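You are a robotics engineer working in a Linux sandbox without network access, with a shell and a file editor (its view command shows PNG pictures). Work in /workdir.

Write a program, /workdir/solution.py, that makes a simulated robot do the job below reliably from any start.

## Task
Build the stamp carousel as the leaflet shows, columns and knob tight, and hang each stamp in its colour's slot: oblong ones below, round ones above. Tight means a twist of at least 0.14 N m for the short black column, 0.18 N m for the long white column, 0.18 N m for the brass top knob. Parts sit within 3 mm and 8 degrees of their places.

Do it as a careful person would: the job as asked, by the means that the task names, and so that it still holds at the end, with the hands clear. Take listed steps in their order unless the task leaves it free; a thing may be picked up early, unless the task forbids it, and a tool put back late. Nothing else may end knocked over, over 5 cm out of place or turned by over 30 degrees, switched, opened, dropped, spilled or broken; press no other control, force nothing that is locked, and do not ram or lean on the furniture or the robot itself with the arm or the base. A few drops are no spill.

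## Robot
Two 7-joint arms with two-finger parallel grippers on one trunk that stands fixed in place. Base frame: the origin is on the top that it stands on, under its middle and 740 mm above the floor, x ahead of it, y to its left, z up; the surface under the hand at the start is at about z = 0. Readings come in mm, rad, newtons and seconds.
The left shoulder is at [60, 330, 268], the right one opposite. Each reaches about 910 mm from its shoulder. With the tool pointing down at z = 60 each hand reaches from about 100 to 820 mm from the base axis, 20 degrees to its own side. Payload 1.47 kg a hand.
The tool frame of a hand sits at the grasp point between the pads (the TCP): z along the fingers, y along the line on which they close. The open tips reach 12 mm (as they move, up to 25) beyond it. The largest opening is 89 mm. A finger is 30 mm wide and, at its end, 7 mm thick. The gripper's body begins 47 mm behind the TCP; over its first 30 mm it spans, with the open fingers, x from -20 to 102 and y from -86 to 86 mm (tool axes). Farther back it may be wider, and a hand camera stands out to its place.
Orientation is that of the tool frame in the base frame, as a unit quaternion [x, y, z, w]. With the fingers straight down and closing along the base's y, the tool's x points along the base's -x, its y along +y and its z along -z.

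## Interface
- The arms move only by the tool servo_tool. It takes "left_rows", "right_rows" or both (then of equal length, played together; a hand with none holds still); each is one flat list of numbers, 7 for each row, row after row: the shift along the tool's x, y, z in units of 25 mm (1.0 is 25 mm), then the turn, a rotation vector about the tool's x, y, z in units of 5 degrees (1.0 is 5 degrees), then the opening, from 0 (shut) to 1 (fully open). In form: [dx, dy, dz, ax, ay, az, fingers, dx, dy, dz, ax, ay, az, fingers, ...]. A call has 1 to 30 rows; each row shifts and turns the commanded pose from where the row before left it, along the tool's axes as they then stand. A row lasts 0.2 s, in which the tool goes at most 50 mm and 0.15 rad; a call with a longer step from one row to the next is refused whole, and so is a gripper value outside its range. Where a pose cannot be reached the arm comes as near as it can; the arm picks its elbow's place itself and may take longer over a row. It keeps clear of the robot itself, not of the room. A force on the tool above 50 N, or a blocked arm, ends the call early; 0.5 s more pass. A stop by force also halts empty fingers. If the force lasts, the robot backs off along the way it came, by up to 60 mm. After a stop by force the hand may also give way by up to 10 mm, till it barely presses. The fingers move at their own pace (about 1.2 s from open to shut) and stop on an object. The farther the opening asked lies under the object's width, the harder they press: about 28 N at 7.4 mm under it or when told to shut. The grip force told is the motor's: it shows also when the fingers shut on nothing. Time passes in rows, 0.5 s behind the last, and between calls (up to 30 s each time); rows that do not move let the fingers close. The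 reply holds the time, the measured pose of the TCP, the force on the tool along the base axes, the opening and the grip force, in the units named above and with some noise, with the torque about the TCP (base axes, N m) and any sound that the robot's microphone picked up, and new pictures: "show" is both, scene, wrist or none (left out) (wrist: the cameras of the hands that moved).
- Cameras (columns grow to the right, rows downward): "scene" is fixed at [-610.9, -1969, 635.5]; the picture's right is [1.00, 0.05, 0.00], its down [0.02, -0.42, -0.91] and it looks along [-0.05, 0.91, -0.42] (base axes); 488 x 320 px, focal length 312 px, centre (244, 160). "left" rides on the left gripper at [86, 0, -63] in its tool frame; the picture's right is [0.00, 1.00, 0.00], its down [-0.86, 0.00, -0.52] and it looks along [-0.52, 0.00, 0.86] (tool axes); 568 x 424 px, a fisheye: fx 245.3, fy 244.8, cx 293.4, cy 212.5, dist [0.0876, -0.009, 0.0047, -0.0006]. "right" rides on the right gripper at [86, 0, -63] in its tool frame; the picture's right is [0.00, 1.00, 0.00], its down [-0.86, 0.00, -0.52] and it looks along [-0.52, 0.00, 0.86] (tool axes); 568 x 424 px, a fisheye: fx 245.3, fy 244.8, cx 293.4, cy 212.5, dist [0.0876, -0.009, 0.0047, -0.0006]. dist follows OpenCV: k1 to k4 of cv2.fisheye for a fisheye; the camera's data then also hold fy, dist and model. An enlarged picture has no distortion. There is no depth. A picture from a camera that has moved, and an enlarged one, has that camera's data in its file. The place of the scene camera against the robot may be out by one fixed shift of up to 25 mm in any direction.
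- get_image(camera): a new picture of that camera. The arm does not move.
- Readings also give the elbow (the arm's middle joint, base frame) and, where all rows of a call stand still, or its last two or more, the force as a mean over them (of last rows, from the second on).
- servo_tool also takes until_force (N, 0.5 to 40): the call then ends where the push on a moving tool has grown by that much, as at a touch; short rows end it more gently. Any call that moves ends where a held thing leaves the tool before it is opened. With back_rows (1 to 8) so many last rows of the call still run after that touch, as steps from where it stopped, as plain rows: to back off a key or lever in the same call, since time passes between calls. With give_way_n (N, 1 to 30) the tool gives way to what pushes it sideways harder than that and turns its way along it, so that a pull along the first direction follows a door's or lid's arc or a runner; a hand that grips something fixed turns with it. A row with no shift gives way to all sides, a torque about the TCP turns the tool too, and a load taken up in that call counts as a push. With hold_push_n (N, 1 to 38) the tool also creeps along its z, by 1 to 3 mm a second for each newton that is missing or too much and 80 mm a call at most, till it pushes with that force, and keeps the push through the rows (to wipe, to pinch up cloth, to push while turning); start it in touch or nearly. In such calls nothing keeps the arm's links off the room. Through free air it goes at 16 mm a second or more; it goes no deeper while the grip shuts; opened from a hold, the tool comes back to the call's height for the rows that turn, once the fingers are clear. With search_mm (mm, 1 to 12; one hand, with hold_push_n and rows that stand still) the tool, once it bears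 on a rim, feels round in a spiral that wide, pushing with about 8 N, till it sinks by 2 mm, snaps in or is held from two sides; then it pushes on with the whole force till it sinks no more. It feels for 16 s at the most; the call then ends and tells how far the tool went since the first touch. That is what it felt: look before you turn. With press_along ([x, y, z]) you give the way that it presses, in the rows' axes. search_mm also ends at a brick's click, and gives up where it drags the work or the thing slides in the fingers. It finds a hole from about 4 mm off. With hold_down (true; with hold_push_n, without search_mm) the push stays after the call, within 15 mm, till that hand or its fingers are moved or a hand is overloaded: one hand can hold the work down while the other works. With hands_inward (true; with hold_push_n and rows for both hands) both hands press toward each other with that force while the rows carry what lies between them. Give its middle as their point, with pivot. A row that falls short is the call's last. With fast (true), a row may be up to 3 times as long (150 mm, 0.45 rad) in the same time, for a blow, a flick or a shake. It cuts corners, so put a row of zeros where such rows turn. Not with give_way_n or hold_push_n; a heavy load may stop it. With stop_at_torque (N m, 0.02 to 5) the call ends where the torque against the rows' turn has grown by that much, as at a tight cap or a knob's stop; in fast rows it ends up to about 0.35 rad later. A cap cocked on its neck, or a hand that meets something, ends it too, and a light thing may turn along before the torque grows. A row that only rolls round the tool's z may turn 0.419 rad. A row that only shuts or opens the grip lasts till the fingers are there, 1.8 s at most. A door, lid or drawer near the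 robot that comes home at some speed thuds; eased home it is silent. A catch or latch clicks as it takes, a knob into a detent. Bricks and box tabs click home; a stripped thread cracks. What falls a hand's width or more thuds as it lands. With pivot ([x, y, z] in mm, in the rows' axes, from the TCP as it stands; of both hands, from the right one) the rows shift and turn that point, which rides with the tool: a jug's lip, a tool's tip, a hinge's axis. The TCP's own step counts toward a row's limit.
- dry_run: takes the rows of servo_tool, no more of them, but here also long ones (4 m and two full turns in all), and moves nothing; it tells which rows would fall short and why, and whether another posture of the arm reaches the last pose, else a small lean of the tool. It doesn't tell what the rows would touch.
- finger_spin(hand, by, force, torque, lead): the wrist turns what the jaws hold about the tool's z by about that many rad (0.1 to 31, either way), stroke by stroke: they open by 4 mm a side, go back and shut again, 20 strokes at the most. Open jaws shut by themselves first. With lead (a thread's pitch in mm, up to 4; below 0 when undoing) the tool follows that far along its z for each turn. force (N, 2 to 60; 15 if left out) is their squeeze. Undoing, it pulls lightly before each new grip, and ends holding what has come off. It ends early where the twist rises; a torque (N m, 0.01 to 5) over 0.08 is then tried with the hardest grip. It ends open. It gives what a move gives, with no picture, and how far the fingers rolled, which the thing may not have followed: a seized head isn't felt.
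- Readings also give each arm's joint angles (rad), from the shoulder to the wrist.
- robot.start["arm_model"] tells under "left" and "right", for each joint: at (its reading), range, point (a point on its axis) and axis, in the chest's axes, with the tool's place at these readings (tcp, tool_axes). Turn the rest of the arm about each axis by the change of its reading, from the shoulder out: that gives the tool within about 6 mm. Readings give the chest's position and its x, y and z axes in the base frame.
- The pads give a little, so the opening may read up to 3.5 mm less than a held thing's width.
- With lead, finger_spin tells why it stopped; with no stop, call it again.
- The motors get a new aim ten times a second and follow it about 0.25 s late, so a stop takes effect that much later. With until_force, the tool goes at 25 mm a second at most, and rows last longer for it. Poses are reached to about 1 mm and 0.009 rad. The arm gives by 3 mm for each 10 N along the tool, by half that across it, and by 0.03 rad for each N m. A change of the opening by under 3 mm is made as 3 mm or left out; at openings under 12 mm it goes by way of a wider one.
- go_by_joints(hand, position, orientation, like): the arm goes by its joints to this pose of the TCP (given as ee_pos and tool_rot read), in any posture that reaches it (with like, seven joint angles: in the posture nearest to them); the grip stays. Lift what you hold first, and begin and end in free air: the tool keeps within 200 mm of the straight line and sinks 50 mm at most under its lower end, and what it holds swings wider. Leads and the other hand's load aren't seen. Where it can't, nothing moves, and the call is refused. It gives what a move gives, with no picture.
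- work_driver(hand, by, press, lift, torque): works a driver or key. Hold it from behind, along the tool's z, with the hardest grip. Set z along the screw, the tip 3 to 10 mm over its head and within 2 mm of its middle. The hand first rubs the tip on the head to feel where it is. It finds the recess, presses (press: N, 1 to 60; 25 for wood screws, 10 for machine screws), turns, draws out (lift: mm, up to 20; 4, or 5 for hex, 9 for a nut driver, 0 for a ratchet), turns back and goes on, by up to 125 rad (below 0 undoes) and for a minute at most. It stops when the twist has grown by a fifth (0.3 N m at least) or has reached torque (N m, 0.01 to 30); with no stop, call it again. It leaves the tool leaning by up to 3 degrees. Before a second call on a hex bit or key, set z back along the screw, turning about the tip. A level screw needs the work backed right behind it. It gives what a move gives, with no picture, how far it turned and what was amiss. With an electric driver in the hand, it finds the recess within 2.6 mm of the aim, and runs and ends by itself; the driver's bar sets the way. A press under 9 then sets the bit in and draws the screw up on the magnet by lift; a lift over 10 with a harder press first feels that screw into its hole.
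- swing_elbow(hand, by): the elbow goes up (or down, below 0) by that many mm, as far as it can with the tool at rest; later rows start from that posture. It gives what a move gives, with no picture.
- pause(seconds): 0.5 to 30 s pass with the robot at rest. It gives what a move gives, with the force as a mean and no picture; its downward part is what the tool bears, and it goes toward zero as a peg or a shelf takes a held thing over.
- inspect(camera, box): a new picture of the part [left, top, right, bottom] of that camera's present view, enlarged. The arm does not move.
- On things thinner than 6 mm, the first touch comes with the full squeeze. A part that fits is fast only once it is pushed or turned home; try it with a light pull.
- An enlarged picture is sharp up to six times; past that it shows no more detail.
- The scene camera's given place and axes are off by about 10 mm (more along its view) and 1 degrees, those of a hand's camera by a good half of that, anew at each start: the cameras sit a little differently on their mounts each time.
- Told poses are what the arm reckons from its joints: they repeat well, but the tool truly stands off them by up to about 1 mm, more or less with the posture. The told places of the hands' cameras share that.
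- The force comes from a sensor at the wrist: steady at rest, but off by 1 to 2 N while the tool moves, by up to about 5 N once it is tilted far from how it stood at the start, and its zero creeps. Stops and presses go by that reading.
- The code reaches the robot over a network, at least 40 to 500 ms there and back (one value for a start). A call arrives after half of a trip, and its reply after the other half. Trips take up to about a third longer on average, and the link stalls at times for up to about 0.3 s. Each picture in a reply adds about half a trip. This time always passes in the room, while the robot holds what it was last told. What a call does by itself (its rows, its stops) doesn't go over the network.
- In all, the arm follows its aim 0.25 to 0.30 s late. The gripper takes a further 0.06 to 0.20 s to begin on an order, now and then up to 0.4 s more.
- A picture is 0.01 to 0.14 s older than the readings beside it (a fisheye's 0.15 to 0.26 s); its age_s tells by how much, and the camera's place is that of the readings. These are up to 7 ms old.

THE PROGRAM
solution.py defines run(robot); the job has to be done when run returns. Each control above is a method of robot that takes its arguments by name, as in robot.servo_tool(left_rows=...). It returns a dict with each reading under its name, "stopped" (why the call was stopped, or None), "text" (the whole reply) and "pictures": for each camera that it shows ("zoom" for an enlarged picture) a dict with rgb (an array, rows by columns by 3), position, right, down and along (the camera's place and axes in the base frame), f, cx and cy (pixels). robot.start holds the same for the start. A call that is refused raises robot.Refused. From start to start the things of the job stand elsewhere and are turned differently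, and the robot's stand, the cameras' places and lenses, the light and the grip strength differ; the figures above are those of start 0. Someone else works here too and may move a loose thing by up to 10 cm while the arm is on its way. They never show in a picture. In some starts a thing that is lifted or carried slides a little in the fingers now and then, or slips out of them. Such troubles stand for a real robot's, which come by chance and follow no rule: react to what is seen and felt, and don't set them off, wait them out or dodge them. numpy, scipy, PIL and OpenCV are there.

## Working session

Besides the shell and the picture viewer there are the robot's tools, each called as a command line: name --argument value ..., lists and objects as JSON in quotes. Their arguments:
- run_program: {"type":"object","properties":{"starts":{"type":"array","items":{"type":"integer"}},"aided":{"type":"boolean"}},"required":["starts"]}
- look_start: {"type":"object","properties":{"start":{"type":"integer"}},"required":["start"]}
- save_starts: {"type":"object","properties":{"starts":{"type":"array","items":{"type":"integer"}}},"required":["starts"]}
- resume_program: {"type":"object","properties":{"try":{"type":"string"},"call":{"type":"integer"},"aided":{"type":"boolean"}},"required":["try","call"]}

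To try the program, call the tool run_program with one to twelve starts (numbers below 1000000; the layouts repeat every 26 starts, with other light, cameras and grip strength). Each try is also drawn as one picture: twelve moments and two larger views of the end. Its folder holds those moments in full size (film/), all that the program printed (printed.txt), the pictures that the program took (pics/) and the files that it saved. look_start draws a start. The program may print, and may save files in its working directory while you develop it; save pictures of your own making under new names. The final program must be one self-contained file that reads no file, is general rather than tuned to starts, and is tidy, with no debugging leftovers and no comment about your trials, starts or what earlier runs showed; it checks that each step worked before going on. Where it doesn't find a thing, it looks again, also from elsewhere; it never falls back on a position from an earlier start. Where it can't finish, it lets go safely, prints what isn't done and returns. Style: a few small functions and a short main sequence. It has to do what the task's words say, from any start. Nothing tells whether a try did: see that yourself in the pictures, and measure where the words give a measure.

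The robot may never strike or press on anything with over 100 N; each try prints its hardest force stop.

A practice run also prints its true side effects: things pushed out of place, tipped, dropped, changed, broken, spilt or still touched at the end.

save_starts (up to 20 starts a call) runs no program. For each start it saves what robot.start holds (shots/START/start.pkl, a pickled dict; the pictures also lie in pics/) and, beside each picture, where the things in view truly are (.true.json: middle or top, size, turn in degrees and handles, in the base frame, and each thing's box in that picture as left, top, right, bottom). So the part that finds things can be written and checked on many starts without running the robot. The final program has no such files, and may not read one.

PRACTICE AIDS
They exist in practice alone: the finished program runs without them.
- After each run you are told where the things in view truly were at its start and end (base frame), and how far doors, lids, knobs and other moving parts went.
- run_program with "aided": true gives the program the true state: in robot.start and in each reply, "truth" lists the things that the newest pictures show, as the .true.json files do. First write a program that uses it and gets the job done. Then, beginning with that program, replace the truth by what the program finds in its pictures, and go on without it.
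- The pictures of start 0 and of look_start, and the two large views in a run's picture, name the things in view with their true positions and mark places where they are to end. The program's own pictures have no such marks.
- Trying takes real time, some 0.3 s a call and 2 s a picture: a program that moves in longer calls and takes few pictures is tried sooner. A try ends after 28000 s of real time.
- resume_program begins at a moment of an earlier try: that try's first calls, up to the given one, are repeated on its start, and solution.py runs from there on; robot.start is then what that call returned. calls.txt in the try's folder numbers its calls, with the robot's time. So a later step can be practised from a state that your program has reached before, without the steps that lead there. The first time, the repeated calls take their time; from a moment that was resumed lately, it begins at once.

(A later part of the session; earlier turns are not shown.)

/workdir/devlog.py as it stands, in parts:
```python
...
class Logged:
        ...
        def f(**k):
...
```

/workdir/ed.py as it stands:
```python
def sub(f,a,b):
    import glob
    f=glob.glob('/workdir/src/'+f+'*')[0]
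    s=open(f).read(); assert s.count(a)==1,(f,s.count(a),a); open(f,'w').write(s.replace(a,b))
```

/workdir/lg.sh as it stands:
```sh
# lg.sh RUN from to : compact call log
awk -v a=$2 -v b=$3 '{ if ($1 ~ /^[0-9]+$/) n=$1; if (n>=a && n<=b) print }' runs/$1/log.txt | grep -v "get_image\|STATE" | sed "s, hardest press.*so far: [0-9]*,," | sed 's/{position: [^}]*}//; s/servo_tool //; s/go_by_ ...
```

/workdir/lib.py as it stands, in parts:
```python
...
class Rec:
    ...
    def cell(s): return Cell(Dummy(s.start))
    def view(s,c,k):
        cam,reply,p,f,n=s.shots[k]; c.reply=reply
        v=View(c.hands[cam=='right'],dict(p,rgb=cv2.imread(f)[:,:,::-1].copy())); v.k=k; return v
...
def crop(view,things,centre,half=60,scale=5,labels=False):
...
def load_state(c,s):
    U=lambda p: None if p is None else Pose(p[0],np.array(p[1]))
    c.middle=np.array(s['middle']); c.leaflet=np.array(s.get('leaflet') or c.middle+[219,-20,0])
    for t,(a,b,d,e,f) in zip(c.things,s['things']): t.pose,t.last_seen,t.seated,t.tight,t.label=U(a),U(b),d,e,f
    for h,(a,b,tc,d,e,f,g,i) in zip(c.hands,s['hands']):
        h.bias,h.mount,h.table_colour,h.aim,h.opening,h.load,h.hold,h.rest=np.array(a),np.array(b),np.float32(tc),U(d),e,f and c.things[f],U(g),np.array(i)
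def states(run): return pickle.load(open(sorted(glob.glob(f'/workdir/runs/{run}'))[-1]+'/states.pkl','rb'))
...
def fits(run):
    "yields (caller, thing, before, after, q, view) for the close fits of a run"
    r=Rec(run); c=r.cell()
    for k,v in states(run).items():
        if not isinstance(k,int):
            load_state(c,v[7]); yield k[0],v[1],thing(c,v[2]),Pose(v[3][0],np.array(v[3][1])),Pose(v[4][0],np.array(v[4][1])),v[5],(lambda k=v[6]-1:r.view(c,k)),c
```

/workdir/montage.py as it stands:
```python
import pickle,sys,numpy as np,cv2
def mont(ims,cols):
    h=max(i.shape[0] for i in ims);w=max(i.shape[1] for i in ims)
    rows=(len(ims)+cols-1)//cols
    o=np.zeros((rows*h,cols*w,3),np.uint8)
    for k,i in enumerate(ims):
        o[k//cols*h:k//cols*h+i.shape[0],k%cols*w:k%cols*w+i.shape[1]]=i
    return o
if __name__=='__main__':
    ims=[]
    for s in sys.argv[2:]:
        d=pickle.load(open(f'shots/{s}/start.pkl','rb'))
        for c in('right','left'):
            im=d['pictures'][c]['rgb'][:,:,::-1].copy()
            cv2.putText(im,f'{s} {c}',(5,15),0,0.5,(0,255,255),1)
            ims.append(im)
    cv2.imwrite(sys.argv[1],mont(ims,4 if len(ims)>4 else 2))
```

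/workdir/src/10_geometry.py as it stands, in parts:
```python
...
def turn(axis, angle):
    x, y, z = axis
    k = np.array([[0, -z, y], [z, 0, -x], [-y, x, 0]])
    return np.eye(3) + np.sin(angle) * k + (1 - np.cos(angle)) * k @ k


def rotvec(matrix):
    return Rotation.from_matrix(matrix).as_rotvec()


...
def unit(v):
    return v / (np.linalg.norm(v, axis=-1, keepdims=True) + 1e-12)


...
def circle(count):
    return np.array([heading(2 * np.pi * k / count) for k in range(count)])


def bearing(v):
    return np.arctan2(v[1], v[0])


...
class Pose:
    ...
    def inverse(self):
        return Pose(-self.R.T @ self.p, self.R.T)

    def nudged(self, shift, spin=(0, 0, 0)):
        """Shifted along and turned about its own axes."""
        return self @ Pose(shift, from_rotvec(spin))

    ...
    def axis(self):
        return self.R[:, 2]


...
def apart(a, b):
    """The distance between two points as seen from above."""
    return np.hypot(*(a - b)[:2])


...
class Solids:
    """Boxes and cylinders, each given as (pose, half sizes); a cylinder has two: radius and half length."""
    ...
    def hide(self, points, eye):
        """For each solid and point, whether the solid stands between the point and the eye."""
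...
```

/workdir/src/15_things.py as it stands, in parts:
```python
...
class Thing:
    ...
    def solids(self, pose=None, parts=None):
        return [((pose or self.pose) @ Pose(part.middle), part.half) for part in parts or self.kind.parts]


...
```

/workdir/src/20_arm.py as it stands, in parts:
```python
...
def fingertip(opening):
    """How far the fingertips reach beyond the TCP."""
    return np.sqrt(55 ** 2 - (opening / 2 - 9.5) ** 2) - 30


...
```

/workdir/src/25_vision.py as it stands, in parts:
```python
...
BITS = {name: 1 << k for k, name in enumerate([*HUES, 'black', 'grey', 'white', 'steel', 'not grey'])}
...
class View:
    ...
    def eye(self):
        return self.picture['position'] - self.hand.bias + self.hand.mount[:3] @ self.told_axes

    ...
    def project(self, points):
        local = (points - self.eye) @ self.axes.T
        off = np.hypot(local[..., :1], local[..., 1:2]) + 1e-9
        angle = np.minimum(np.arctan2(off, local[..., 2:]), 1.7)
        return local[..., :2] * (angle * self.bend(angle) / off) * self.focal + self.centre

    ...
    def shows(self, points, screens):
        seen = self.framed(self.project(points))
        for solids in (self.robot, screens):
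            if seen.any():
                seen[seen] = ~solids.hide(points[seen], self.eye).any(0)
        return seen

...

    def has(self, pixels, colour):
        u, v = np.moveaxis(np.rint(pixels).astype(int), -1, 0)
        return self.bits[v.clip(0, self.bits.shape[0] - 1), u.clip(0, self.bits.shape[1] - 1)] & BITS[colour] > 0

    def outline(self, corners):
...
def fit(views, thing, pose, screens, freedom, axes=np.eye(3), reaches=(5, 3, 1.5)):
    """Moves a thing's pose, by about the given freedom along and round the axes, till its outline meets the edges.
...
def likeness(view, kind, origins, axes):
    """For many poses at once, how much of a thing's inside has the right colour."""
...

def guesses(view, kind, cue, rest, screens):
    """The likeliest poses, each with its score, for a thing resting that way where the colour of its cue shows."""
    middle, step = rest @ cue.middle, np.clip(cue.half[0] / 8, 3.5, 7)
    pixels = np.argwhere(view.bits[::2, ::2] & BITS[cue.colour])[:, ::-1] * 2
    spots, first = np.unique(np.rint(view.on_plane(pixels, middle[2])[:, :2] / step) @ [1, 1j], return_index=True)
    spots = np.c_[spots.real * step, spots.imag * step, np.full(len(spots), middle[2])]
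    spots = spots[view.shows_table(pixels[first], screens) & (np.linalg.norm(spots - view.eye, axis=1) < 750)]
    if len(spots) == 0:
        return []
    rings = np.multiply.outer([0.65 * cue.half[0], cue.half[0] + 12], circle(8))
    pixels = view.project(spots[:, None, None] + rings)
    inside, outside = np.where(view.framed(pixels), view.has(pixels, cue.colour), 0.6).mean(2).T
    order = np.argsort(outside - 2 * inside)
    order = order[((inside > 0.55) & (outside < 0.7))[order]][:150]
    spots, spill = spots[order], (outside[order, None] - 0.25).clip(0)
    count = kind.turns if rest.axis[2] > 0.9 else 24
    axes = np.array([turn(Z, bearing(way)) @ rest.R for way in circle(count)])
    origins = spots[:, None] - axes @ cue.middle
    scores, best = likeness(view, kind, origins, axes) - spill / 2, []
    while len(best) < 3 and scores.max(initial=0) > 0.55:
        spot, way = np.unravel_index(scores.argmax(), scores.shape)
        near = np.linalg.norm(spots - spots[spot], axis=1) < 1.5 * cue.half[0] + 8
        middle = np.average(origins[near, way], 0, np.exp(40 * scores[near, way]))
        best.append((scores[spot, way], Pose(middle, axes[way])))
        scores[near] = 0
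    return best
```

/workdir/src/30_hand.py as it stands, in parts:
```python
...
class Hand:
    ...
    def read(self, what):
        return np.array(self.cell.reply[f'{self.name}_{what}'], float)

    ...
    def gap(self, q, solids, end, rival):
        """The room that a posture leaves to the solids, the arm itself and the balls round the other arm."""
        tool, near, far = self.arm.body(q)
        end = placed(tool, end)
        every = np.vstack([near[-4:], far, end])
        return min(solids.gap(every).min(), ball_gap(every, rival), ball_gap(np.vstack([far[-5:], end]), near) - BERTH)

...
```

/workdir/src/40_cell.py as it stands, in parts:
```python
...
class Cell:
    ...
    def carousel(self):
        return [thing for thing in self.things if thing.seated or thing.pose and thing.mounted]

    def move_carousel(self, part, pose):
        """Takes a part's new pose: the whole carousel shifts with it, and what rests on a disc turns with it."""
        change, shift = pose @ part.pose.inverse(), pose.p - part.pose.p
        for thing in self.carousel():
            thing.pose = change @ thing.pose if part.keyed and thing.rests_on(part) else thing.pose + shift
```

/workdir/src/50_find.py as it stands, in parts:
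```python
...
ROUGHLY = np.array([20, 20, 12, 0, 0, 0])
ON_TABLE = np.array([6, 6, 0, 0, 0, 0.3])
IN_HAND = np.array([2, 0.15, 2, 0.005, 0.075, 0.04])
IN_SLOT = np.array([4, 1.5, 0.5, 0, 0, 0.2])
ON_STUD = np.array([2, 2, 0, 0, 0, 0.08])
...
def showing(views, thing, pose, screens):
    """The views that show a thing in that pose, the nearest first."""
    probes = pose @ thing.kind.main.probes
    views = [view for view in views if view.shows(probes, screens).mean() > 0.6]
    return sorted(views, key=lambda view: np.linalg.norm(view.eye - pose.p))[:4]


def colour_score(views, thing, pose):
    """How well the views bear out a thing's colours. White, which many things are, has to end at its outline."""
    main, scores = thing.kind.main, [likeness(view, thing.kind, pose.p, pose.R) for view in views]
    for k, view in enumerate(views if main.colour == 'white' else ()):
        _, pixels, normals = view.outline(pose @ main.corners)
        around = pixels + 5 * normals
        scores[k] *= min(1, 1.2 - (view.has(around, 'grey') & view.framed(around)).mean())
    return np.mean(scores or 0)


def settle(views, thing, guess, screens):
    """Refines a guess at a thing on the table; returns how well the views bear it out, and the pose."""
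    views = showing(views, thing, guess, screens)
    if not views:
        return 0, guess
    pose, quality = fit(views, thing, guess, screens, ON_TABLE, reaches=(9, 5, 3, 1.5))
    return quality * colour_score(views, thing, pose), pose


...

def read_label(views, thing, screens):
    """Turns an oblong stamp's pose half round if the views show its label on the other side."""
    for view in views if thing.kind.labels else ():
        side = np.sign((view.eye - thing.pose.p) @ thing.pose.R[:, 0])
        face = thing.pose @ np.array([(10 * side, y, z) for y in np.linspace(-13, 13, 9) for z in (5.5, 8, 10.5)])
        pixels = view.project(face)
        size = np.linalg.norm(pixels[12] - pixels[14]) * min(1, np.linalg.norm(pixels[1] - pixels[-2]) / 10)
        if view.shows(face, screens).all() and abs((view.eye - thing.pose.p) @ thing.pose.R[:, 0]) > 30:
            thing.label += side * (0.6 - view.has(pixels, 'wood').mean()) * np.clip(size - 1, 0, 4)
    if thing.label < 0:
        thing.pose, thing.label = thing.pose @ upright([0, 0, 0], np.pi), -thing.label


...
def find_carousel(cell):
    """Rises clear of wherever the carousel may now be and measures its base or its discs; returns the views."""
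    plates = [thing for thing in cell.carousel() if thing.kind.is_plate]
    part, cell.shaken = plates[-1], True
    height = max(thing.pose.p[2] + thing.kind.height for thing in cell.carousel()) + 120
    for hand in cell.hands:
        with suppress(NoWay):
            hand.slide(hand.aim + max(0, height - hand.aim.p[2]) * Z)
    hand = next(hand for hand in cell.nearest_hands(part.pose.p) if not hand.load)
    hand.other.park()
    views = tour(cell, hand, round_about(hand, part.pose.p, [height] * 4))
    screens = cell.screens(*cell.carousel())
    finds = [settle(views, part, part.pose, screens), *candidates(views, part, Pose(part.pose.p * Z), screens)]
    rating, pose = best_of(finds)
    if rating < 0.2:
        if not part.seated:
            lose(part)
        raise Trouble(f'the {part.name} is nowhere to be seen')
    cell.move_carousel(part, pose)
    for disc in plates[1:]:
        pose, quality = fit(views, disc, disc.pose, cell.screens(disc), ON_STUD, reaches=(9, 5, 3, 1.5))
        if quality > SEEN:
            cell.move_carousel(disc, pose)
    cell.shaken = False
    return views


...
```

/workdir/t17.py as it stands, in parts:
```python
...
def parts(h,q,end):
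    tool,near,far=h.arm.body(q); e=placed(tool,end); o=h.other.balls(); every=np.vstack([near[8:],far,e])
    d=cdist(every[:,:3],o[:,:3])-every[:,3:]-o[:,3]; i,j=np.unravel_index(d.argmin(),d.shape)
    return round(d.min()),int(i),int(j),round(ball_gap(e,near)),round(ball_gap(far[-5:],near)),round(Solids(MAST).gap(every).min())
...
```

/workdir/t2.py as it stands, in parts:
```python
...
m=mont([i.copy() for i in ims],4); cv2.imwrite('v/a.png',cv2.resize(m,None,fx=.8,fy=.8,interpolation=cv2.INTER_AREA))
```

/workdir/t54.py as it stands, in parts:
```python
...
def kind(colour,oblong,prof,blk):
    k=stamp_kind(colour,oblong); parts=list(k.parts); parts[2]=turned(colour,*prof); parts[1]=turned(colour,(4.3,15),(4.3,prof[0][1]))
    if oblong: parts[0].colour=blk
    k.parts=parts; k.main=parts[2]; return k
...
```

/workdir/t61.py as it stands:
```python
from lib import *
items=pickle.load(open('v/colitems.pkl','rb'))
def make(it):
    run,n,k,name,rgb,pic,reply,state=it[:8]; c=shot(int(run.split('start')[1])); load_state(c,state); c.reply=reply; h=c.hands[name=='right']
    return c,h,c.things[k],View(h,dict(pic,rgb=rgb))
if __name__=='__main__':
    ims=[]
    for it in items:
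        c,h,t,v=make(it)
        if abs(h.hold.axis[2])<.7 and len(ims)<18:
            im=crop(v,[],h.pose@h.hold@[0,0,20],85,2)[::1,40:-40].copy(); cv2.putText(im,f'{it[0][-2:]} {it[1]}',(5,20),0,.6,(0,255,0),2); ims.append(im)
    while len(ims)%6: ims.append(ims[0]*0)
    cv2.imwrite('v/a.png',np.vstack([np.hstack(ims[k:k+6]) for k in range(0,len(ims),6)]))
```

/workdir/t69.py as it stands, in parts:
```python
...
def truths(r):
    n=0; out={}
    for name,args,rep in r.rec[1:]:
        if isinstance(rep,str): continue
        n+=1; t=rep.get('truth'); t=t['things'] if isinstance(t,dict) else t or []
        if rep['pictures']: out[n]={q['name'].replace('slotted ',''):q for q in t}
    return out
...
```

View /workdir/v/a.png

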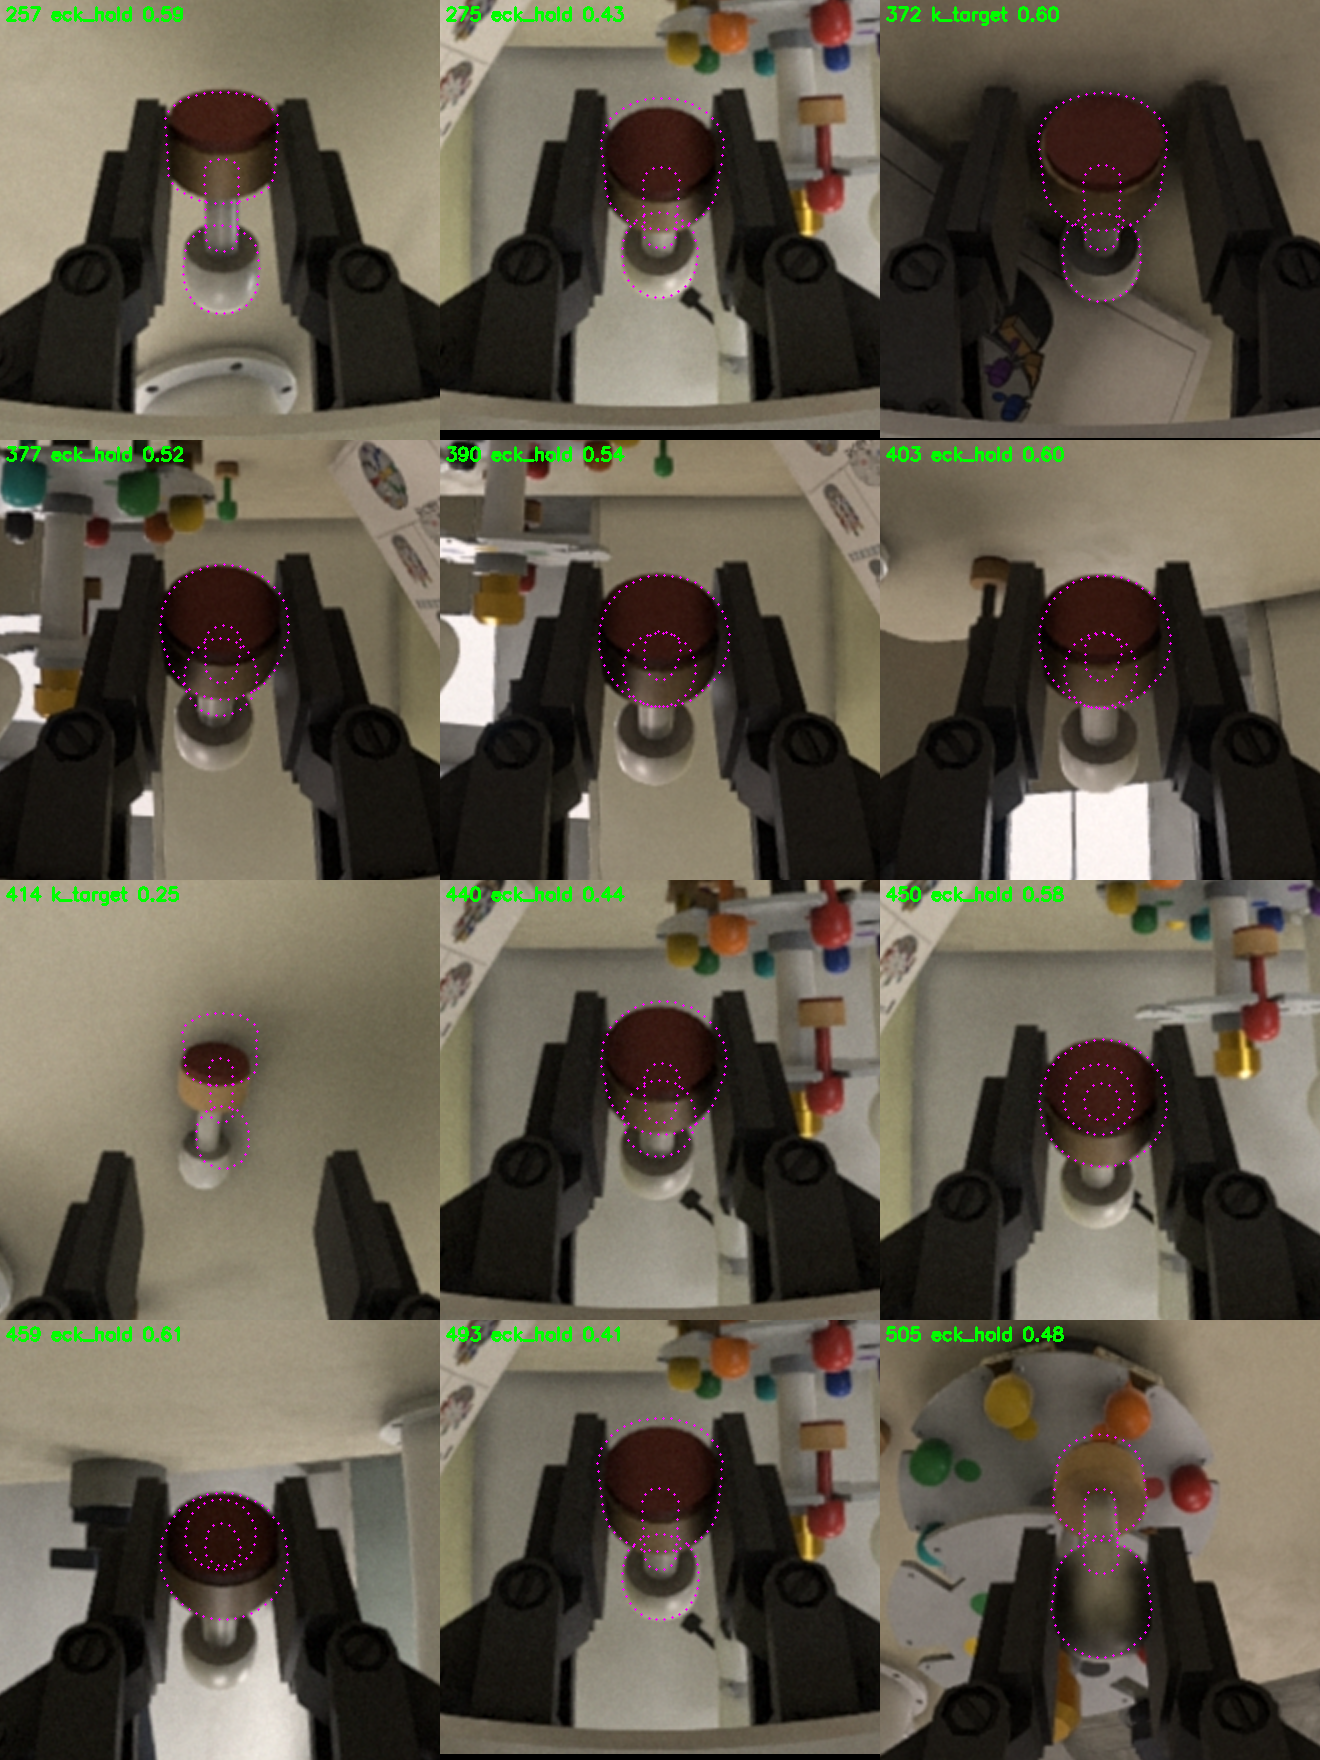

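```bash
cd /workdir; cat t62.py; cat ed.py; grep -n "check_hold" runs/048_start87/log.txt runs/049_start93/log.txt | awk '{ $1=""; print }' | grep -v "w\[-*0\. *-*0\. " | cut -c1-120 | head -40
```

```text
from t61 import *
import sys
def check_hold2(cell, view, hand, PEN=0.1, FR=2):
    thing, tool, before, screens = hand.load, hand.pose, hand.pose @ hand.hold, cell.screens(hand.load)
    freedom = IN_HAND / FR * [1, 1, 1, 1, 1, abs(hand.hold.axis[2]) > 0.7]
    pads = tool.nudged([0, 0, fingertip(hand.width) - 11])
    finds = []
    for slide, swing in [(0, 0), *product((0, 6), (0, 0.13, -0.13, 0.27, -0.27, 0.4, -0.4))][1:]:
        pose, quality = fit([view], thing, pads.nudged(slide * Z, swing * Y) @ pads.inverse() @ before, screens, freedom, tool.R, (2.5, 1.5, 1.5))
        finds.append((quality * (1 - slide / 75 - abs(swing) * 0.3), pose))
    quality, pose = max(finds, key=lambda find: find[0])
    hand.q0=finds[0][0]; hand.q1=quality
    if quality > 0.27:
        hold, waist, ends = tool.inverse() @ pose, thing.kind.tips / 2 * Z, np.outer([0, thing.kind.height], Z)
        across_view = np.cross(pose @ ends - before @ ends, unit(before @ ends - view.eye))
        plain = thing.kind.is_plate or np.linalg.norm(across_view, axis=1).max() > 2.5
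        turned = hand.hold @ upright([0, 0, 0], (before.inverse() @ pose).yaw)
        hand.hold = hold if plain else turned + Y * (hold @ waist - turned @ waist)
def run(tag,sel,f,step=1,cases=[(0,0),(6,0),(6,.12),(6,-.12),(6,.26),(6,-.26),(0,.4)]):
    res={}; t0=time.time()
    for it in [it for it in items if np.abs(it[8]).max()<3.6 and not abs(it[9])>4][::step]:
        if not sel(it[2]): continue
        c,h,t,v=make(it)
        if not (abs(h.hold.axis[2])<.7)==(tag=='side'): continue
        true=h.hold; o=[]
        for slide,swing in cases:
            grip=Pose([0,0,fingertip(26)-11]); h.hold=(grip@Pose([0,0,slide],turn(Y,swing))@grip.inverse()).inverse()@true
            f(c,v,h); pt=[0,0,t.kind.tips if abs(true.axis[2])<.7 else 30 if t.hangs else 0]
            e=h.hold@pt-true@pt; a=np.degrees(np.arccos(min(1,h.hold.axis@true.axis))); res.setdefault((slide,swing),[]).append((np.linalg.norm(e),a))
            o.append(f'{np.linalg.norm(e):4.1f}/{a:2.0f} ({getattr(h,"q0",0):.2f} {getattr(h,"q1",0):.2f})')
        if os.environ.get('V'): print(it[0],it[1],t.name[:5],*o)
    print(tag,'%.0fs'%(time.time()-t0),' | '.join(f'{k} {np.median(np.array(x)[:,0]):.1f} bad {(np.array(x)>[4,6]).any(1).sum()}/{len(x)}' for k,x in res.items()),flush=True)
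if __name__=='__main__':
    col=lambda k:k in(1,3)
    f=dict(old=check_hold,new=check_hold2)[sys.argv[1]]
    run('side',col,f); run('axis',col,f); run('axis',lambda k:k in(2,12),f,2); run('axis',lambda k:k==13,f); run('axis',lambda k:3<k<12,f,3);  run('axis',lambda k:k>13,f,3)
def sub(f,a,b):
    import glob
    f=glob.glob('/workdir/src/'+f+'*')[0]
    s=open(f).read(); assert s.count(a)==1,(f,s.count(a),a); open(f,'w').write(s.replace(a,b))
 fit check_hold red round stamp q0.55 d[-1.6 -0.1 8.2] w[-0. 8.5 -0. ] at[ 410.7 -107.7 211.9]
 fit check_hold red round stamp q0.86 d[ 0. -0.4 0. ] w[ 0. -0. 0.] at[318.2 22.5 180.7]
 fit check_hold white round stamp q0.55 d[0. 0.1 0. ] w[ 0. -0. -0.] at[ 409.7 -105.5 209.2]
 fit check_hold blue round stamp q0.51 d[0. 0.3 0. ] w[ 0. -0. -0.] at[409.8 -98.3 152.9]
 fit check_hold blue round stamp q0.63 d[0. 0.2 3.7] w[-0. 2.3 -0. ] at[ 411.1 -102.8 212. ]
 fit check_hold blue round stamp q0.76 d[ 0.7 -0. 4.2] w[ 0.3 -1.2 -0. ] at[242.6 155.3 177.2]
 fit check_hold black round stamp q0.46 d[ 4.3 0.1 18.1] w[ 0. 25.7 -0. ] at[410.2 -99.8 157.6]
 fit check_hold black round stamp q0.38 d[ 2.7 -0.1 5.7] w[ 0. 9.4 -0. ] at[ 408.5 -101.8 154.4]
 fit check_hold red round stamp q0.72 d[0. 0.4 0. ] w[ 0. 0. -0.] at[303.6 255.5 98.3]
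 fit check_hold red round stamp q0.53 d[-2.4 -0.2 6.2] w[ 0. 5.2 -0. ] at[410. 195.1 153.8]
 fit check_hold red round stamp q0.80 d[0. 0.7 0. ] w[ 0. -0. -0.] at[315.3 -75.7 181.2]
 fit check_hold white round stamp q0.59 d[0. 0.2 0. ] w[ 0. -0. 0.] at[ 322.4 -227.5 99.1]
 fit check_hold white round stamp q0.43 d[ 0. -0.1 0. ] w[ 0. -0. -0.] at[ 410.6 -196.6 154.4]
 fit check_hold white round stamp q0.52 d[ 2.7 -0.2 16.1] w[-0. 21.1 0. ] at[409.2 199.1 156.3]
 fit check_hold white round stamp q0.54 d[ 2.7 -0.1 3.9] w[-0. 6.8 0. ] at[409.4 200.4 217. ]
 fit check_hold white round stamp q0.44 d[ 1.8 -0.1 12.3] w[ 0. 17.4 -0. ] at[ 410. -198.8 157. ]
 fit check_hold white round stamp q0.58 d[ 9.3 -0.1 14.1] w[ 0. 21.8 -0. ] at[ 411. -201.3 219.5]
 fit check_hold white round stamp q0.61 d[ 4.8 -0.1 3.5] w[-0.3 6.4 -0. ] at[ 322.5 -250.3 98.8]
 fit check_hold white round stamp q0.41 d[0. 0.1 0. ] w[ 0. -0. -0.] at[ 411.1 -199. 153.3]
 fit check_hold white round stamp q0.48 d[0. 0. 0.] w[ 0. -0. 0.] at[392.7 -32.9 181. ]
 fit check_hold green round stamp q0.64 d[ 0. -0.1 0. ] w[ 0. -0. -0.] at[409.5 194.3 149.3]
 fit check_hold yellow round stamp q0.48 d[ 0. -0.3 0. ] w[ 0. 0. -0.] at[ 410.1 -199. 153.6]
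 fit check_hold yellow round stamp q0.74 d[-0.8 -0.4 3.3] w[0.7 1.9 0. ] at[316.8 101.2 177.8]
 fit check_hold blue round stamp q0.60 d[ 0. -0.2 0. ] w[ 0. -0. -0.] at[ 410.4 -199.3 153.3]
 fit check_hold blue round stamp q0.64 d[ 0. -0.3 0. ] w[ 0. -0. -0.] at[241.5 56.5 180.9]
 fit check_hold black round stamp q0.56 d[ 0. -0.4 0. ] w[ 0. -0. 0.] at[ 286.2 -247.9 98.5]
 fit check_hold black round stamp q0.61 d[ 0. -0.3 0. ] w[ 0. 0. -0.] at[ 409.7 -197.9 153.6]
```

```bash
cd /workdir; cat > t75.py <<'E'
from lib import *
import sys
def variant(mode):
  def check(cell, view, hand):
    thing, tool, before, screens = hand.load, hand.pose, hand.pose @ hand.hold, cell.screens(hand.load)
    pads, finds = tool.nudged([0, 0, fingertip(hand.width) - 11]), []
    freedom = IN_HAND * [1, 1, 1, 1, 1, abs(hand.hold.axis[2]) > 0.7]
    for slide, swing in product((0, 6), (0, 0.13, -0.13, 0.27, -0.27, 0.4, -0.4)):
        guess = pads.nudged(slide * Z, swing * Y) @ pads.inverse() @ before
        pose, quality = fit([view], thing, guess, screens, freedom, tool.R, (2.5, 1.5, 1.5))
        k=thing.kind
        hid=Solids(thing.solids(pose)[:1]).hide(pose@k.main.probes,view.eye).mean()
        finds.append((quality * (1 - slide / 75 - 0.3 * abs(swing)), pose, likeness(view,k,pose.p,pose.R), hid))
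    return finds
  return check
R=[]
for run in sys.argv[1:]:
  last=None
  for n,caller,t,a,b,q,vf,c in fits(run):
    if caller=='check_target': last=t.name
    if caller=='check_hold' and t.hangs and last==t.name:
        last=None; v=vf(); h=v.hand; h.hold=true=h.pose.inverse()@a
        if abs(true.axis[2])>.7: continue
        out=[]
        for slide,swing in[(0,0),(6,.15),(6,-.15)]:
            grip=Pose([0,0,fingertip(26)-11]); h.hold=(grip@Pose([0,0,slide],turn(Y,swing))@grip.inverse()).inverse()@true
            F=variant(0)(c,v,h); o=[]
            for f in(lambda x:x[0],lambda x:x[0]*(0.5+x[2]),lambda x:x[0]*(1-.4*x[3]),lambda x:x[0]*x[2]):
                p=max(F,key=f)[1]; e=h.pose.inverse()@p; o.append(np.degrees(rotvec(e.R@true.R.T))[1])
            out.append(o)
        R.append(out); print(run,n,t.name[:7],*[np.round(o).astype(int) for o in out],flush=True)
print((np.abs(R)>7).sum(0))
E
python3 t75.py 048_start87 049_start93 042_start52 042_start56 042_start66 041_start43 041_start48 047_start88
```

```text
048_start87 65 red rou [8 8 0 0] [0 0 0 0] [ 9  0  0 32]
048_start87 108 red rou [0 0 0 0] [0 0 0 0] [1 1 1 1]
048_start87 125 red rou [0 0 0 0] [0 0 0 0] [0 0 0 0]
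048_start87 191 white r [0 0 0 0] [0 0 0 0] [0 0 0 0]
048_start87 408 yellow  [-2 -2 -2 -2] [1 1 1 1] [-2 -2 -2 -2]
048_start87 452 yellow  [0 0 0 0] [0 0 0 0] [0 0 0 0]
048_start87 518 blue ro [-1 -1 -1 -1] [0 0 0 0] [8 0 8 7]
048_start87 559 blue ro [0 0 0 0] [0 0 0 0] [0 0 0 0]
048_start87 601 blue ro [2 2 2 2] [2 2 2 2] [3 2 3 2]
048_start87 715 black r [-21 -21 -21 -13] [-12 -12 -12 -12] [ 7 -5  7 -5]
048_start87 734 black r [26 26 -9 26] [-1 -1 -1  9] [30 30  7 30]
048_start87 770 black r [9 3 9 3] [14 14 -3 14] [31 16  3  8]
049_start93 108 red rou [2 2 2 2] [2 2 2 2] [2 2 2 2]
049_start93 129 red rou [5 5 5 0] [ 5 -1 -1 -1] [5 5 5 0]
049_start93 190 red rou [0 0 0 0] [0 0 0 0] [0 0 0 0]
049_start93 257 white r [-1 -1 -1 -1] [-1 -1 -1 -1] [-1 -1 -1 -1]
049_start93 275 white r [0 0 0 0] [0 0 0 4] [33  4  0  4]
049_start93 377 white r [21 -1 -1 -1] [-1 -1 -1  7] [16 -1 -1  7]
049_start93 440 white r [17  1  1  1] [0 7 0 7] [32  7  0  7]
049_start93 493 white r [0 0 0 0] [  0   0   0 -19] [31  7  0  7]
049_start93 563 green r [0 0 0 0] [0 0 0 0] [0 0 0 0]
049_start93 609 green r [0 0 0 0] [0 0 0 0] [0 0 0 0]
049_start93 626 green r [0 0 0 0] [0 0 0 0] [0 0 0 0]
049_start93 692 yellow  [-1 -1 -1 -1] [0 0 0 8] [-1 -1 -1  8]
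049_start93 761 yellow  [1 1 1 1] [-1 -1 -1 -1] [2 2 2 2]
049_start93 782 yellow  [1 1 1 1] [2 8 2 8] [17  8  8  8]
049_start93 856 blue ro [ 0  0  0 -8] [7 0 0 2] [0 0 0 3]
049_start93 901 blue ro [1 1 1 1] [1 1 1 1] [1 1 1 1]
049_start93 921 blue ro [0 0 0 0] [0 0 0 0] [0 0 0 0]
049_start93 990 black r [0 0 0 0] [-1 -1 -1 -1] [0 0 0 0]
049_start93 1008 black r [1 1 1 1] [1 1 1 1] [1 1 1 1]
042_start52 596 white r [-1 -1 -1 -1] [-2 -2 -2 -5] [-1 -1 -1 -1]
042_start56 583 red rou [0 0 0 0] [0 0 0 0] [0 0 0 0]
042_start56 745 black r [0 0 0 0] [0 0 0 0] [0 0 0 8]
042_start66 711 yellow  [0 0 0 0] [0 0 0 0] [0 0 0 0]
041_start43 426 green o [ -2  -2  -2 -15] [-3 -3 -3 13] [10 10 10  8]
041_start48 400 blue ob [2 2 2 2] [2 2 2 2] [2 2 2 2]
041_start48 417 blue ob [-1 -1 -1 -1] [-1 -1 -1 -1] [-1 -1 -1 -1]
047_start88 438 yellow  [2 2 2 2] [1 1 1 1] [15 11  5 11]
047_start88 459 yellow  [ 3  3  3 23] [ 2  2  2 15] [ 9  9  9 17]
[[ 6  3  3  5]
 [ 2  4  1  9]
 [12  7  4 12]]
```

```bash
cd /workdir; python3 - <<'E'
from ed import sub
sub('50','''        finds.append((quality * (1 - slide / 75 - 0.3 * abs(swing)), pose))
''','''        unseen = Solids(thing.solids(pose)[:1]).hide(pose @ thing.kind.parts[-1].probes, view.eye).mean()
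        finds.append((quality * (1 - slide / 75 - 0.3 * abs(swing)) * (1 - 0.4 * unseen), pose))
''')
E
(timeout 560 python3 t62.py old) 2>&1 | cut -c1-220; W=170 sh lg.sh 048_start87 636 770 | grep "^#\|TOUCH" | cut -c1-150
```

```text
side 41s (0, 0) 0.3 bad 0/25 | (6, 0) 1.5 bad 8/25 | (6, 0.12) 1.5 bad 8/25 | (6, -0.12) 1.5 bad 8/25 | (6, 0.26) 1.5 bad 8/25 | (6, -0.26) 1.3 bad 8/25 | (0, 0.4) 1.5 bad 8/25
axis 27s (0, 0) 0.2 bad 1/15 | (6, 0) 0.9 bad 1/15 | (6, 0.12) 2.4 bad 6/15 | (6, -0.12) 1.0 bad 1/15 | (6, 0.26) 1.8 bad 4/15 | (6, -0.26) 1.0 bad 1/15 | (0, 0.4) 2.3 bad 5/15
axis 100s (0, 0) 1.3 bad 0/21 | (6, 0) 1.3 bad 0/21 | (6, 0.12) 1.3 bad 0/21 | (6, -0.12) 1.4 bad 0/21 | (6, 0.26) 1.3 bad 0/21 | (6, -0.26) 1.3 bad 0/21 | (0, 0.4) 1.3 bad 0/21
axis 0s 
axis 64s (0, 0) 0.3 bad 0/38 | (6, 0) 1.0 bad 0/38 | (6, 0.12) 1.0 bad 0/38 | (6, -0.12) 1.1 bad 0/38 | (6, 0.26) 1.1 bad 2/38 | (6, -0.26) 1.0 bad 0/38 | (0, 0.4) 1.2 bad 4/38
axis 38s (0, 0) 0.2 bad 0/28 | (6, 0) 1.8 bad 0/28 | (6, 0.12) 1.8 bad 0/28 | (6, -0.12) 1.9 bad 0/28 | (6, 0.26) 1.6 bad 0/28 | (6, -0.26) 1.7 bad 0/28 | (0, 0.4) 2.0 bad 0/28
# !! Trying again:the black round stamp slipped out of the fingers.
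# == back_off 
# == locate black round stamp
# fit find_on_carousel black round stamp q0.14 d[ 1.9  0.2 -0.3] w[0. 0. 0.] at[244.5  69.2 135.7]
# search black round stamp LOST 0.35 0.33 0.33 0.33 0.30 0.29 0.27 0.23 0.19 0.15 0.06 0.05 0.00 0.00
# fit find_on_carousel black round stamp q0.13 d[ 1.5  0.  -0.3] w[0. 0. 0.] at[244.8  69.5 135.7]
# search black round stamp LOST 0.50 0.49 0.45 0.44 0.37 0.37 0.35 0.35 0.33 0.33 0.32 0.29 0.27 0.23 0.23 0.20 0.19 0.18 0.15 0.15 0.15 0.06 0.05 0.0
# fit find_on_carousel black round stamp q0.15 d[ 0.2 -0.8  0.2] w[0. 0. 0.] at[245.5  70.9 136.2]
# search black round stamp LOST 0.50 0.49 0.45 0.44 0.37 0.37 0.35 0.35 0.33 0.33 0.32 0.29 0.27 0.23 0.23 0.20 0.18 0.15 0.15 0.15 0.06 0.05 0.05 0.0
# fit find_on_carousel black round stamp q0.16 d[ 0.8 -1.4 -0.2] w[0. 0. 0.] at[244.8  71.1 135.8]
# search black round stamp [429.5  87.6  13.5] ax[-0.6  0.8 -0. ] yaw 124 lab 0.0 0.39* 0.38 0.36 0.33 0.33 0.32 0.32 0.31 0.31 0.30 0.30 0.29 0.29 0.
# == take black round stamp left at [429.5  87.6  13.5] open 39 hold axis [0.78, -0.0, 0.62] d -0
# fit check_target black round stamp q0.32 d[1.6 1.5 0. ] w[ 0. -0. -2.] at[429.7  88.   13.5]
# search black round stamp LOST 
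# fit check_target black round stamp q0.34 d[0.3 1.  0. ] w[ 0.  -0.  -1.9] at[428.5  88.2  13.5]
# == set_down black round stamp left
# fit check_hold black round stamp q0.17 d[0. 0. 0.] w[-0. -0.  0.] at[ 352.3 -136.7   98.1]
717 2272.3 L {uf:3,n:15,d:[-16.2,-0.0,22.8],o:0} p[346.3,-129.4,30.8] F[-1.2,-0.4,1.2] w29.3 TOUCH14
# == take black round stamp right at [ 352.6 -136.5   13.5] open 45 hold axis [-1.0, -0.0, 0.05] d -180
# fit check_target black round stamp q0.31 d[ 0.2 -0.1  0. ] w[ 0.  -0.   1.9] at[ 351.3 -137.4   13.5]
# search black round stamp LOST 
# fit check_target black round stamp q0.33 d[-0.2  1.1  0. ] w[ 0.  -0.   0.4] at[ 350.8 -136.6   13.5]
# == hand_over black round stamp right
# fit check_hold black round stamp q0.46 d[ 4.3  0.1 18.1] w[ 0.  25.7 -0. ] at[410.2 -99.8 157.6]
738 2307.2 L {uf:4,n:3,d:[-0.0,0.0,75.0],o:42} p[410.4,-21.4,180.6] F[-0.6,0.3,1.6] w41.2 TOUCH3
# !! Trying again:the fingers touched something on their way to the black round stamp.
# == back_off 
# == hand_over black round stamp right
# fit check_hold black round stamp q0.49 d[ 0. -0.  0.] w[-0.  0.  0.] at[ 409.9 -100.5  217. ]
747 2322.4 L {uf:4,n:3,d:[0.0,-0.0,75.0],o:42} p[410.1,-21.6,240.5] F[-0.3,-0.2,0.6] w40.7 TOUCH3
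# !! Trying again:the fingers touched something on their way to the black round stamp.
# == back_off 
# == set_down black round stamp right
# fit check_hold black round stamp q0.47 d[ 0.  -0.1  0. ] w[-0.  0.  0.] at[ 423.2 -149.4   98.2]
755 2338.2 R {uf:3,n:15,d:[12.2,0.0,25.2],o:0} p[418.3,-150.1,29.3] F[-0.7,-1.0,0.2] w28.4 TOUCH11
# == take black round stamp right at [ 422.8 -149.9   13.5] open 45 hold axis [-1.0, 0.0, 0.05] d -180
# fit check_target black round stamp q0.33 d[-2.4  2.3  0. ] w[-0.  -0.  -9.1] at[ 423.6 -155.2   13.5]
# fit check_target black round stamp q0.37 d[0.4 1.9 0. ] w[-0.   0.  -2.2] at[ 424.6 -155.3   13.5]
# == hand_over black round stamp right
# fit check_hold black round stamp q0.38 d[ 2.7 -0.1  5.7] w[ 0.   9.4 -0. ] at[ 408.5 -101.8  154.4]
```

```bash
cd /workdir; cp -r src src_047; python3 - <<'E'
from ed import sub
sub('25','''    def has(self, pixels, colour):
        u, v = np.moveaxis(np.rint(pixels).astype(int), -1, 0)
        return self.bits[v.clip(0, self.bits.shape[0] - 1), u.clip(0, self.bits.shape[1] - 1)] & BITS[colour] > 0
''','''    def index(self, pixels):
        u, v = np.moveaxis(np.rint(pixels).astype(int), -1, 0)
        return v.clip(0, self.rgb.shape[0] - 1), u.clip(0, self.rgb.shape[1] - 1)

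    def has(self, pixels, colour):
        return self.bits[self.index(pixels)] & BITS[colour] > 0
''')
sub('25','''def guesses(view, kind, cue, rest, screens):''','''def standing_out(view, kind, origins, axes):
    """For many poses at once, how well the sides of a thing's parts stand out from what is behind them."""
    score = 0
    for part, side in product(kind.parts, (1, -1)):
        spine = part.middle + np.outer([-0.7, 0, 0.7], part.half[-1] * Z)
        spine = origins[..., None, :] + spine @ np.swapaxes(axes, -1, -2)
        across = side * unit(np.cross(axes[..., None, :, 2], spine - view.eye))
        inner, outer = (view.project(spine + (part.half[0] + step) * across) for step in (-3.5, 3.5))
        shades = [view.rgb[view.index(pixels)].astype(np.float32) for pixels in (inner, outer)]
        contrast = np.abs(shades[0] - shades[1]).sum(-1) / (shades[0].sum(-1) + 75)
        score = score + (contrast.clip(0, 0.2) * view.has(inner, part.colour)).mean(-1)
    return score


def headings(kind, rest):
    """The axes of a thing that rests that way, for each way that it may face."""
    return np.array([turn(Z, bearing(way)) @ rest.R for way in circle(kind.turns if rest.axis[2] > 0.9 else 24)])


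def guesses(view, kind, cue, rest, screens):''')
sub('25','''    count = kind.turns if rest.axis[2] > 0.9 else 24
    axes = np.array([turn(Z, bearing(way)) @ rest.R for way in circle(count)])
''','''    axes = headings(kind, rest)
''')
sub('50','''ON_TABLE = np.array([6, 6, 0, 0, 0, 0.3])
''','''ON_TABLE = np.array([6, 6, 0, 0, 0, 0.3])
ANYHOW = np.array([6, 6, 6, 0.2, 0.2, 0.2])
''')
sub('50','''    for k, view in enumerate(views if main.colour == 'white' else ()):''','''    for k, view in enumerate(views if main.colour == 'white' and pose.p[2] < 50 else ()):''')
sub('50','''def settle(views, thing, guess, screens):
    """Refines a guess at a thing on the table; returns how well the views bear it out, and the pose."""
    views = showing(views, thing, guess, screens)
    if not views:
        return 0, guess
    pose, quality = fit(views, thing, guess, screens, ON_TABLE, reaches=(9, 5, 3, 1.5))
''','''def settle(views, thing, guess, screens, level=True):
    """Refines a guess at a thing at rest; returns how well the views bear it out, and the pose."""
    views, freedom = showing(views, thing, guess, screens), (ON_TABLE, np.eye(3)) if level else (ANYHOW, guess.R)
    if len(views) < (1 if level else 2):
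        return 0, guess
    pose, quality = fit(views, thing, guess, screens, *freedom, reaches=(9, 5, 3, 1.5))
''')
sub('50','''def read_label(views''','''def strays(cell, views, thing, screens):
    """The likeliest poses, each with its rating, of a thing that has landed on a plate of the carousel or its rim."""
    views = [view for view in views if apart(view.eye, cell.base.pose.p) < 290]
    grid, middle, finds = np.mgrid[-120:121:5, -120:121:5, 0:1].reshape(3, -1).T, thing.kind.height / 2 * Z, []
    for plate, rest in product(cell.plates(), thing.kind.rests) if len(views) > 2 else ():
        spots = plate.pose @ (grid + plate.kind.parts[1].corners[0] * Z + (rest @ middle) * Z)
        spots = spots[(np.linalg.norm(grid, axis=1) < plate.kind.radius + 25)]
        spots, axes = spots[screens.gap(np.c_[spots, np.full(len(spots), 5)]) > 0], headings(thing.kind, rest)
        origins = spots[:, None] - axes @ middle
        scores = sum(standing_out(view, thing.kind, origins, axes) for view in views)
        for _ in range(3):
            spot, way = np.unravel_index(scores.argmax(), scores.shape)
            guess = Pose(origins[spot, way], axes[way])
            finds += [settle(views, thing, guess, screens, level) for level in (True, False)]
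            scores[np.linalg.norm(spots - spots[spot], axis=1) < 12] = 0
    return finds


def read_label(views''')
sub('40','''    def move_carousel(''','''    def plates(self):
        return [thing for thing in self.carousel() if thing.kind.is_plate]

    def move_carousel(''')
sub('50','''    plates = [thing for thing in cell.carousel() if thing.kind.is_plate]
    part, cell.shaken''','''    plates = cell.plates()
    part, cell.shaken''')
E
cat > t76.py <<'E'
# t76.py RUN[:n] ... : strays() on the views of each locate
from lib import *
from t69 import truths
import sys,re
def locates(run):
    L=open(Rec(run).dir+'/log.txt').read().split('\n'); S=states(run); st=None
    for i,l in enumerate(L):
        if l.startswith('# STATE'): st=int(l.split()[2])
        if l.startswith('# == locate'):
            nxt=next((int(x.split()[2]) for x in L[i:] if x.startswith('# STATE')),10**6); yield st,nxt,l[12:]
ims=[]
for a in sys.argv[1:]:
  run,*want=a.split(':'); r=Rec(run); T=truths(r); S=states(run)
  for st,nxt,name in locates(run):
    if want and str(st) not in want: continue
    c=r.cell(); load_state(c,S[st]); t=thing(c,name); vs=[r.view(c,k) for k in range(len(r.shots)) if st<r.shots[k][4]<=nxt]
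    tr=next((T[k][name] for k in sorted(T) if st<k<=nxt and name in T[k]),None)
    print(run,st,name,len(vs),'views','truth',tr and (tr['centre'],tr['tilt'],round(apart(np.array(tr['centre']),c.base.pose.p))))
    if not want: continue
    for sel in ([vs[:4],vs] if len(vs)>4 else [vs]):
        t0=time.process_time(); F=sorted(strays(c,sel,t,c.screens()),key=lambda f:-f[0])
        print('   %.0fs'%(time.process_time()-t0),*['%.2f %s %.0f |'%(q,(p@(t.kind.height/2*Z)).round(),np.degrees(np.arccos(p.axis[2].clip(-1,1)))) for q,p in F[:4]])
    if F:
        p=F[0][1]; m=np.array(tr['centre'],float) if tr else p@(t.kind.height/2*Z)
        for v in (sorted(vs,key=lambda v:np.linalg.norm(v.eye-m)-1000*v.shows(m[None],c.screens())[0])*4)[:4]: ims.append(crop(v,[(t,p)],m,60,3))
if ims: cv2.imwrite('v/a.png',np.vstack([np.hstack(ims[k:k+4]) for k in range(0,len(ims),4)]))
E
python3 t76.py 047_start94 048_start87 049_start93 | grep -v ", 93, [12][0-9][0-9])$"
```

```text
047_start94 114 short black column 19 views truth ([350.0, 28.0, 58.0], 4, 36)
047_start94 177 short black column 18 views truth ([350.0, 28.0, 58.0], 4, 36)
047_start94 237 short black column 20 views truth ([350.0, 28.0, 58.0], 4, 36)
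048_start87 277 green round stamp 4 views truth ([443.0, -113.0, 33.0], 0, 256)
048_start87 305 green round stamp 17 views truth ([394.0, 156.0, 123.0], 0, 88)
048_start87 467 yellow round stamp 4 views truth ([318.0, 223.0, 33.0], 0, 112)
048_start87 639 black round stamp 17 views truth ([245.0, 70.0, 123.0], 0, 84)
048_start87 784 black round stamp 18 views truth ([248.0, 71.0, 123.0], 0, 81)
049_start93 18 brass knob 4 views truth None
049_start93 415 white round stamp 4 views truth ([283.0, -296.0, 12.0], 93, 310)
049_start93 1023 black round stamp 18 views truth ([241.0, -29.0, 123.0], 0, 86)
```

```bash
cd /workdir; python3 t76.py 048_start87 | grep white;  python3 t76.py 047_start94:114 048_start87:205:305:784 049_start93:1023
```

```text
048_start87 164 white round stamp 4 views truth ([403.0, -5.0, 12.0], 93, 143)
048_start87 205 white round stamp 17 views truth ([421.0, 119.0, 12.0], 93, 103)
047_start94 114 short black column 19 views truth ([350.0, 28.0, 58.0], 4, 36)
   1s 0.52 [350.  29.  56.] 4 | 0.48 [351.  29.  55.] 0 | 0.36 [344.  -6.  10.] 80 | 0.31 [348.  28.  20.] 88 |
   2s 0.52 [350.  29.  56.] 4 | 0.48 [351.  29.  55.] 0 | 0.36 [348.  24.  17.] 90 | 0.27 [348.  23.  25.] 90 |
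048_start87 205 white round stamp 17 views truth ([421.0, 119.0, 12.0], 93, 103)
   2s 0.15 [362.  49.  95.] 90 | 0.13 [363.  47. 101.] 93 | 0.11 [331.  93. 185.] 86 | 0.10 [348.  90. 191.] 93 |
   6s 0.21 [394.  97. 123.] 14 | 0.16 [341.  89. 196.] 95 | 0.14 [342.  88. 191.] 93 | 0.13 [339.  35. 101.] 95 |
048_start87 305 green round stamp 17 views truth ([394.0, 156.0, 123.0], 0, 88)
   2s 0.69 [394. 154. 122.] 0 | 0.68 [394. 154. 122.] 0 | 0.16 [389. 164. 120.] 5 | 0.14 [377. 155. 115.] 2 |
   6s 0.55 [394. 154. 122.] 1 | 0.52 [394. 154. 122.] 0 | 0.18 [396. 161. 123.] 6 | 0.16 [378. 158. 114.] 4 |
048_start87 784 black round stamp 18 views truth ([248.0, 71.0, 123.0], 0, 81)
   2s 0.62 [249.  70. 122.] 0 | 0.61 [249.  70. 122.] 0 | 0.14 [263.  66. 122.] 0 | 0.11 [266.  67. 120.] 4 |
   6s 0.45 [249.  70. 122.] 0 | 0.45 [249.  70. 121.] 1 | 0.26 [340. 159.  29.] 96 | 0.25 [339. 154.  24.] 93 |
049_start93 1023 black round stamp 18 views truth ([241.0, -29.0, 123.0], 0, 86)
   2s 0.67 [239. -29. 122.] 0 | 0.65 [239. -29. 122.] 0 | 0.28 [251. -30. 120.] 7 | 0.22 [250. -28. 122.] 0 |
   5s 0.73 [239. -29. 122.] 1 | 0.72 [239. -29. 122.] 0 | 0.27 [248. -21. 116.] 3 | 0.27 [247. -22. 122.] 0 |
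```

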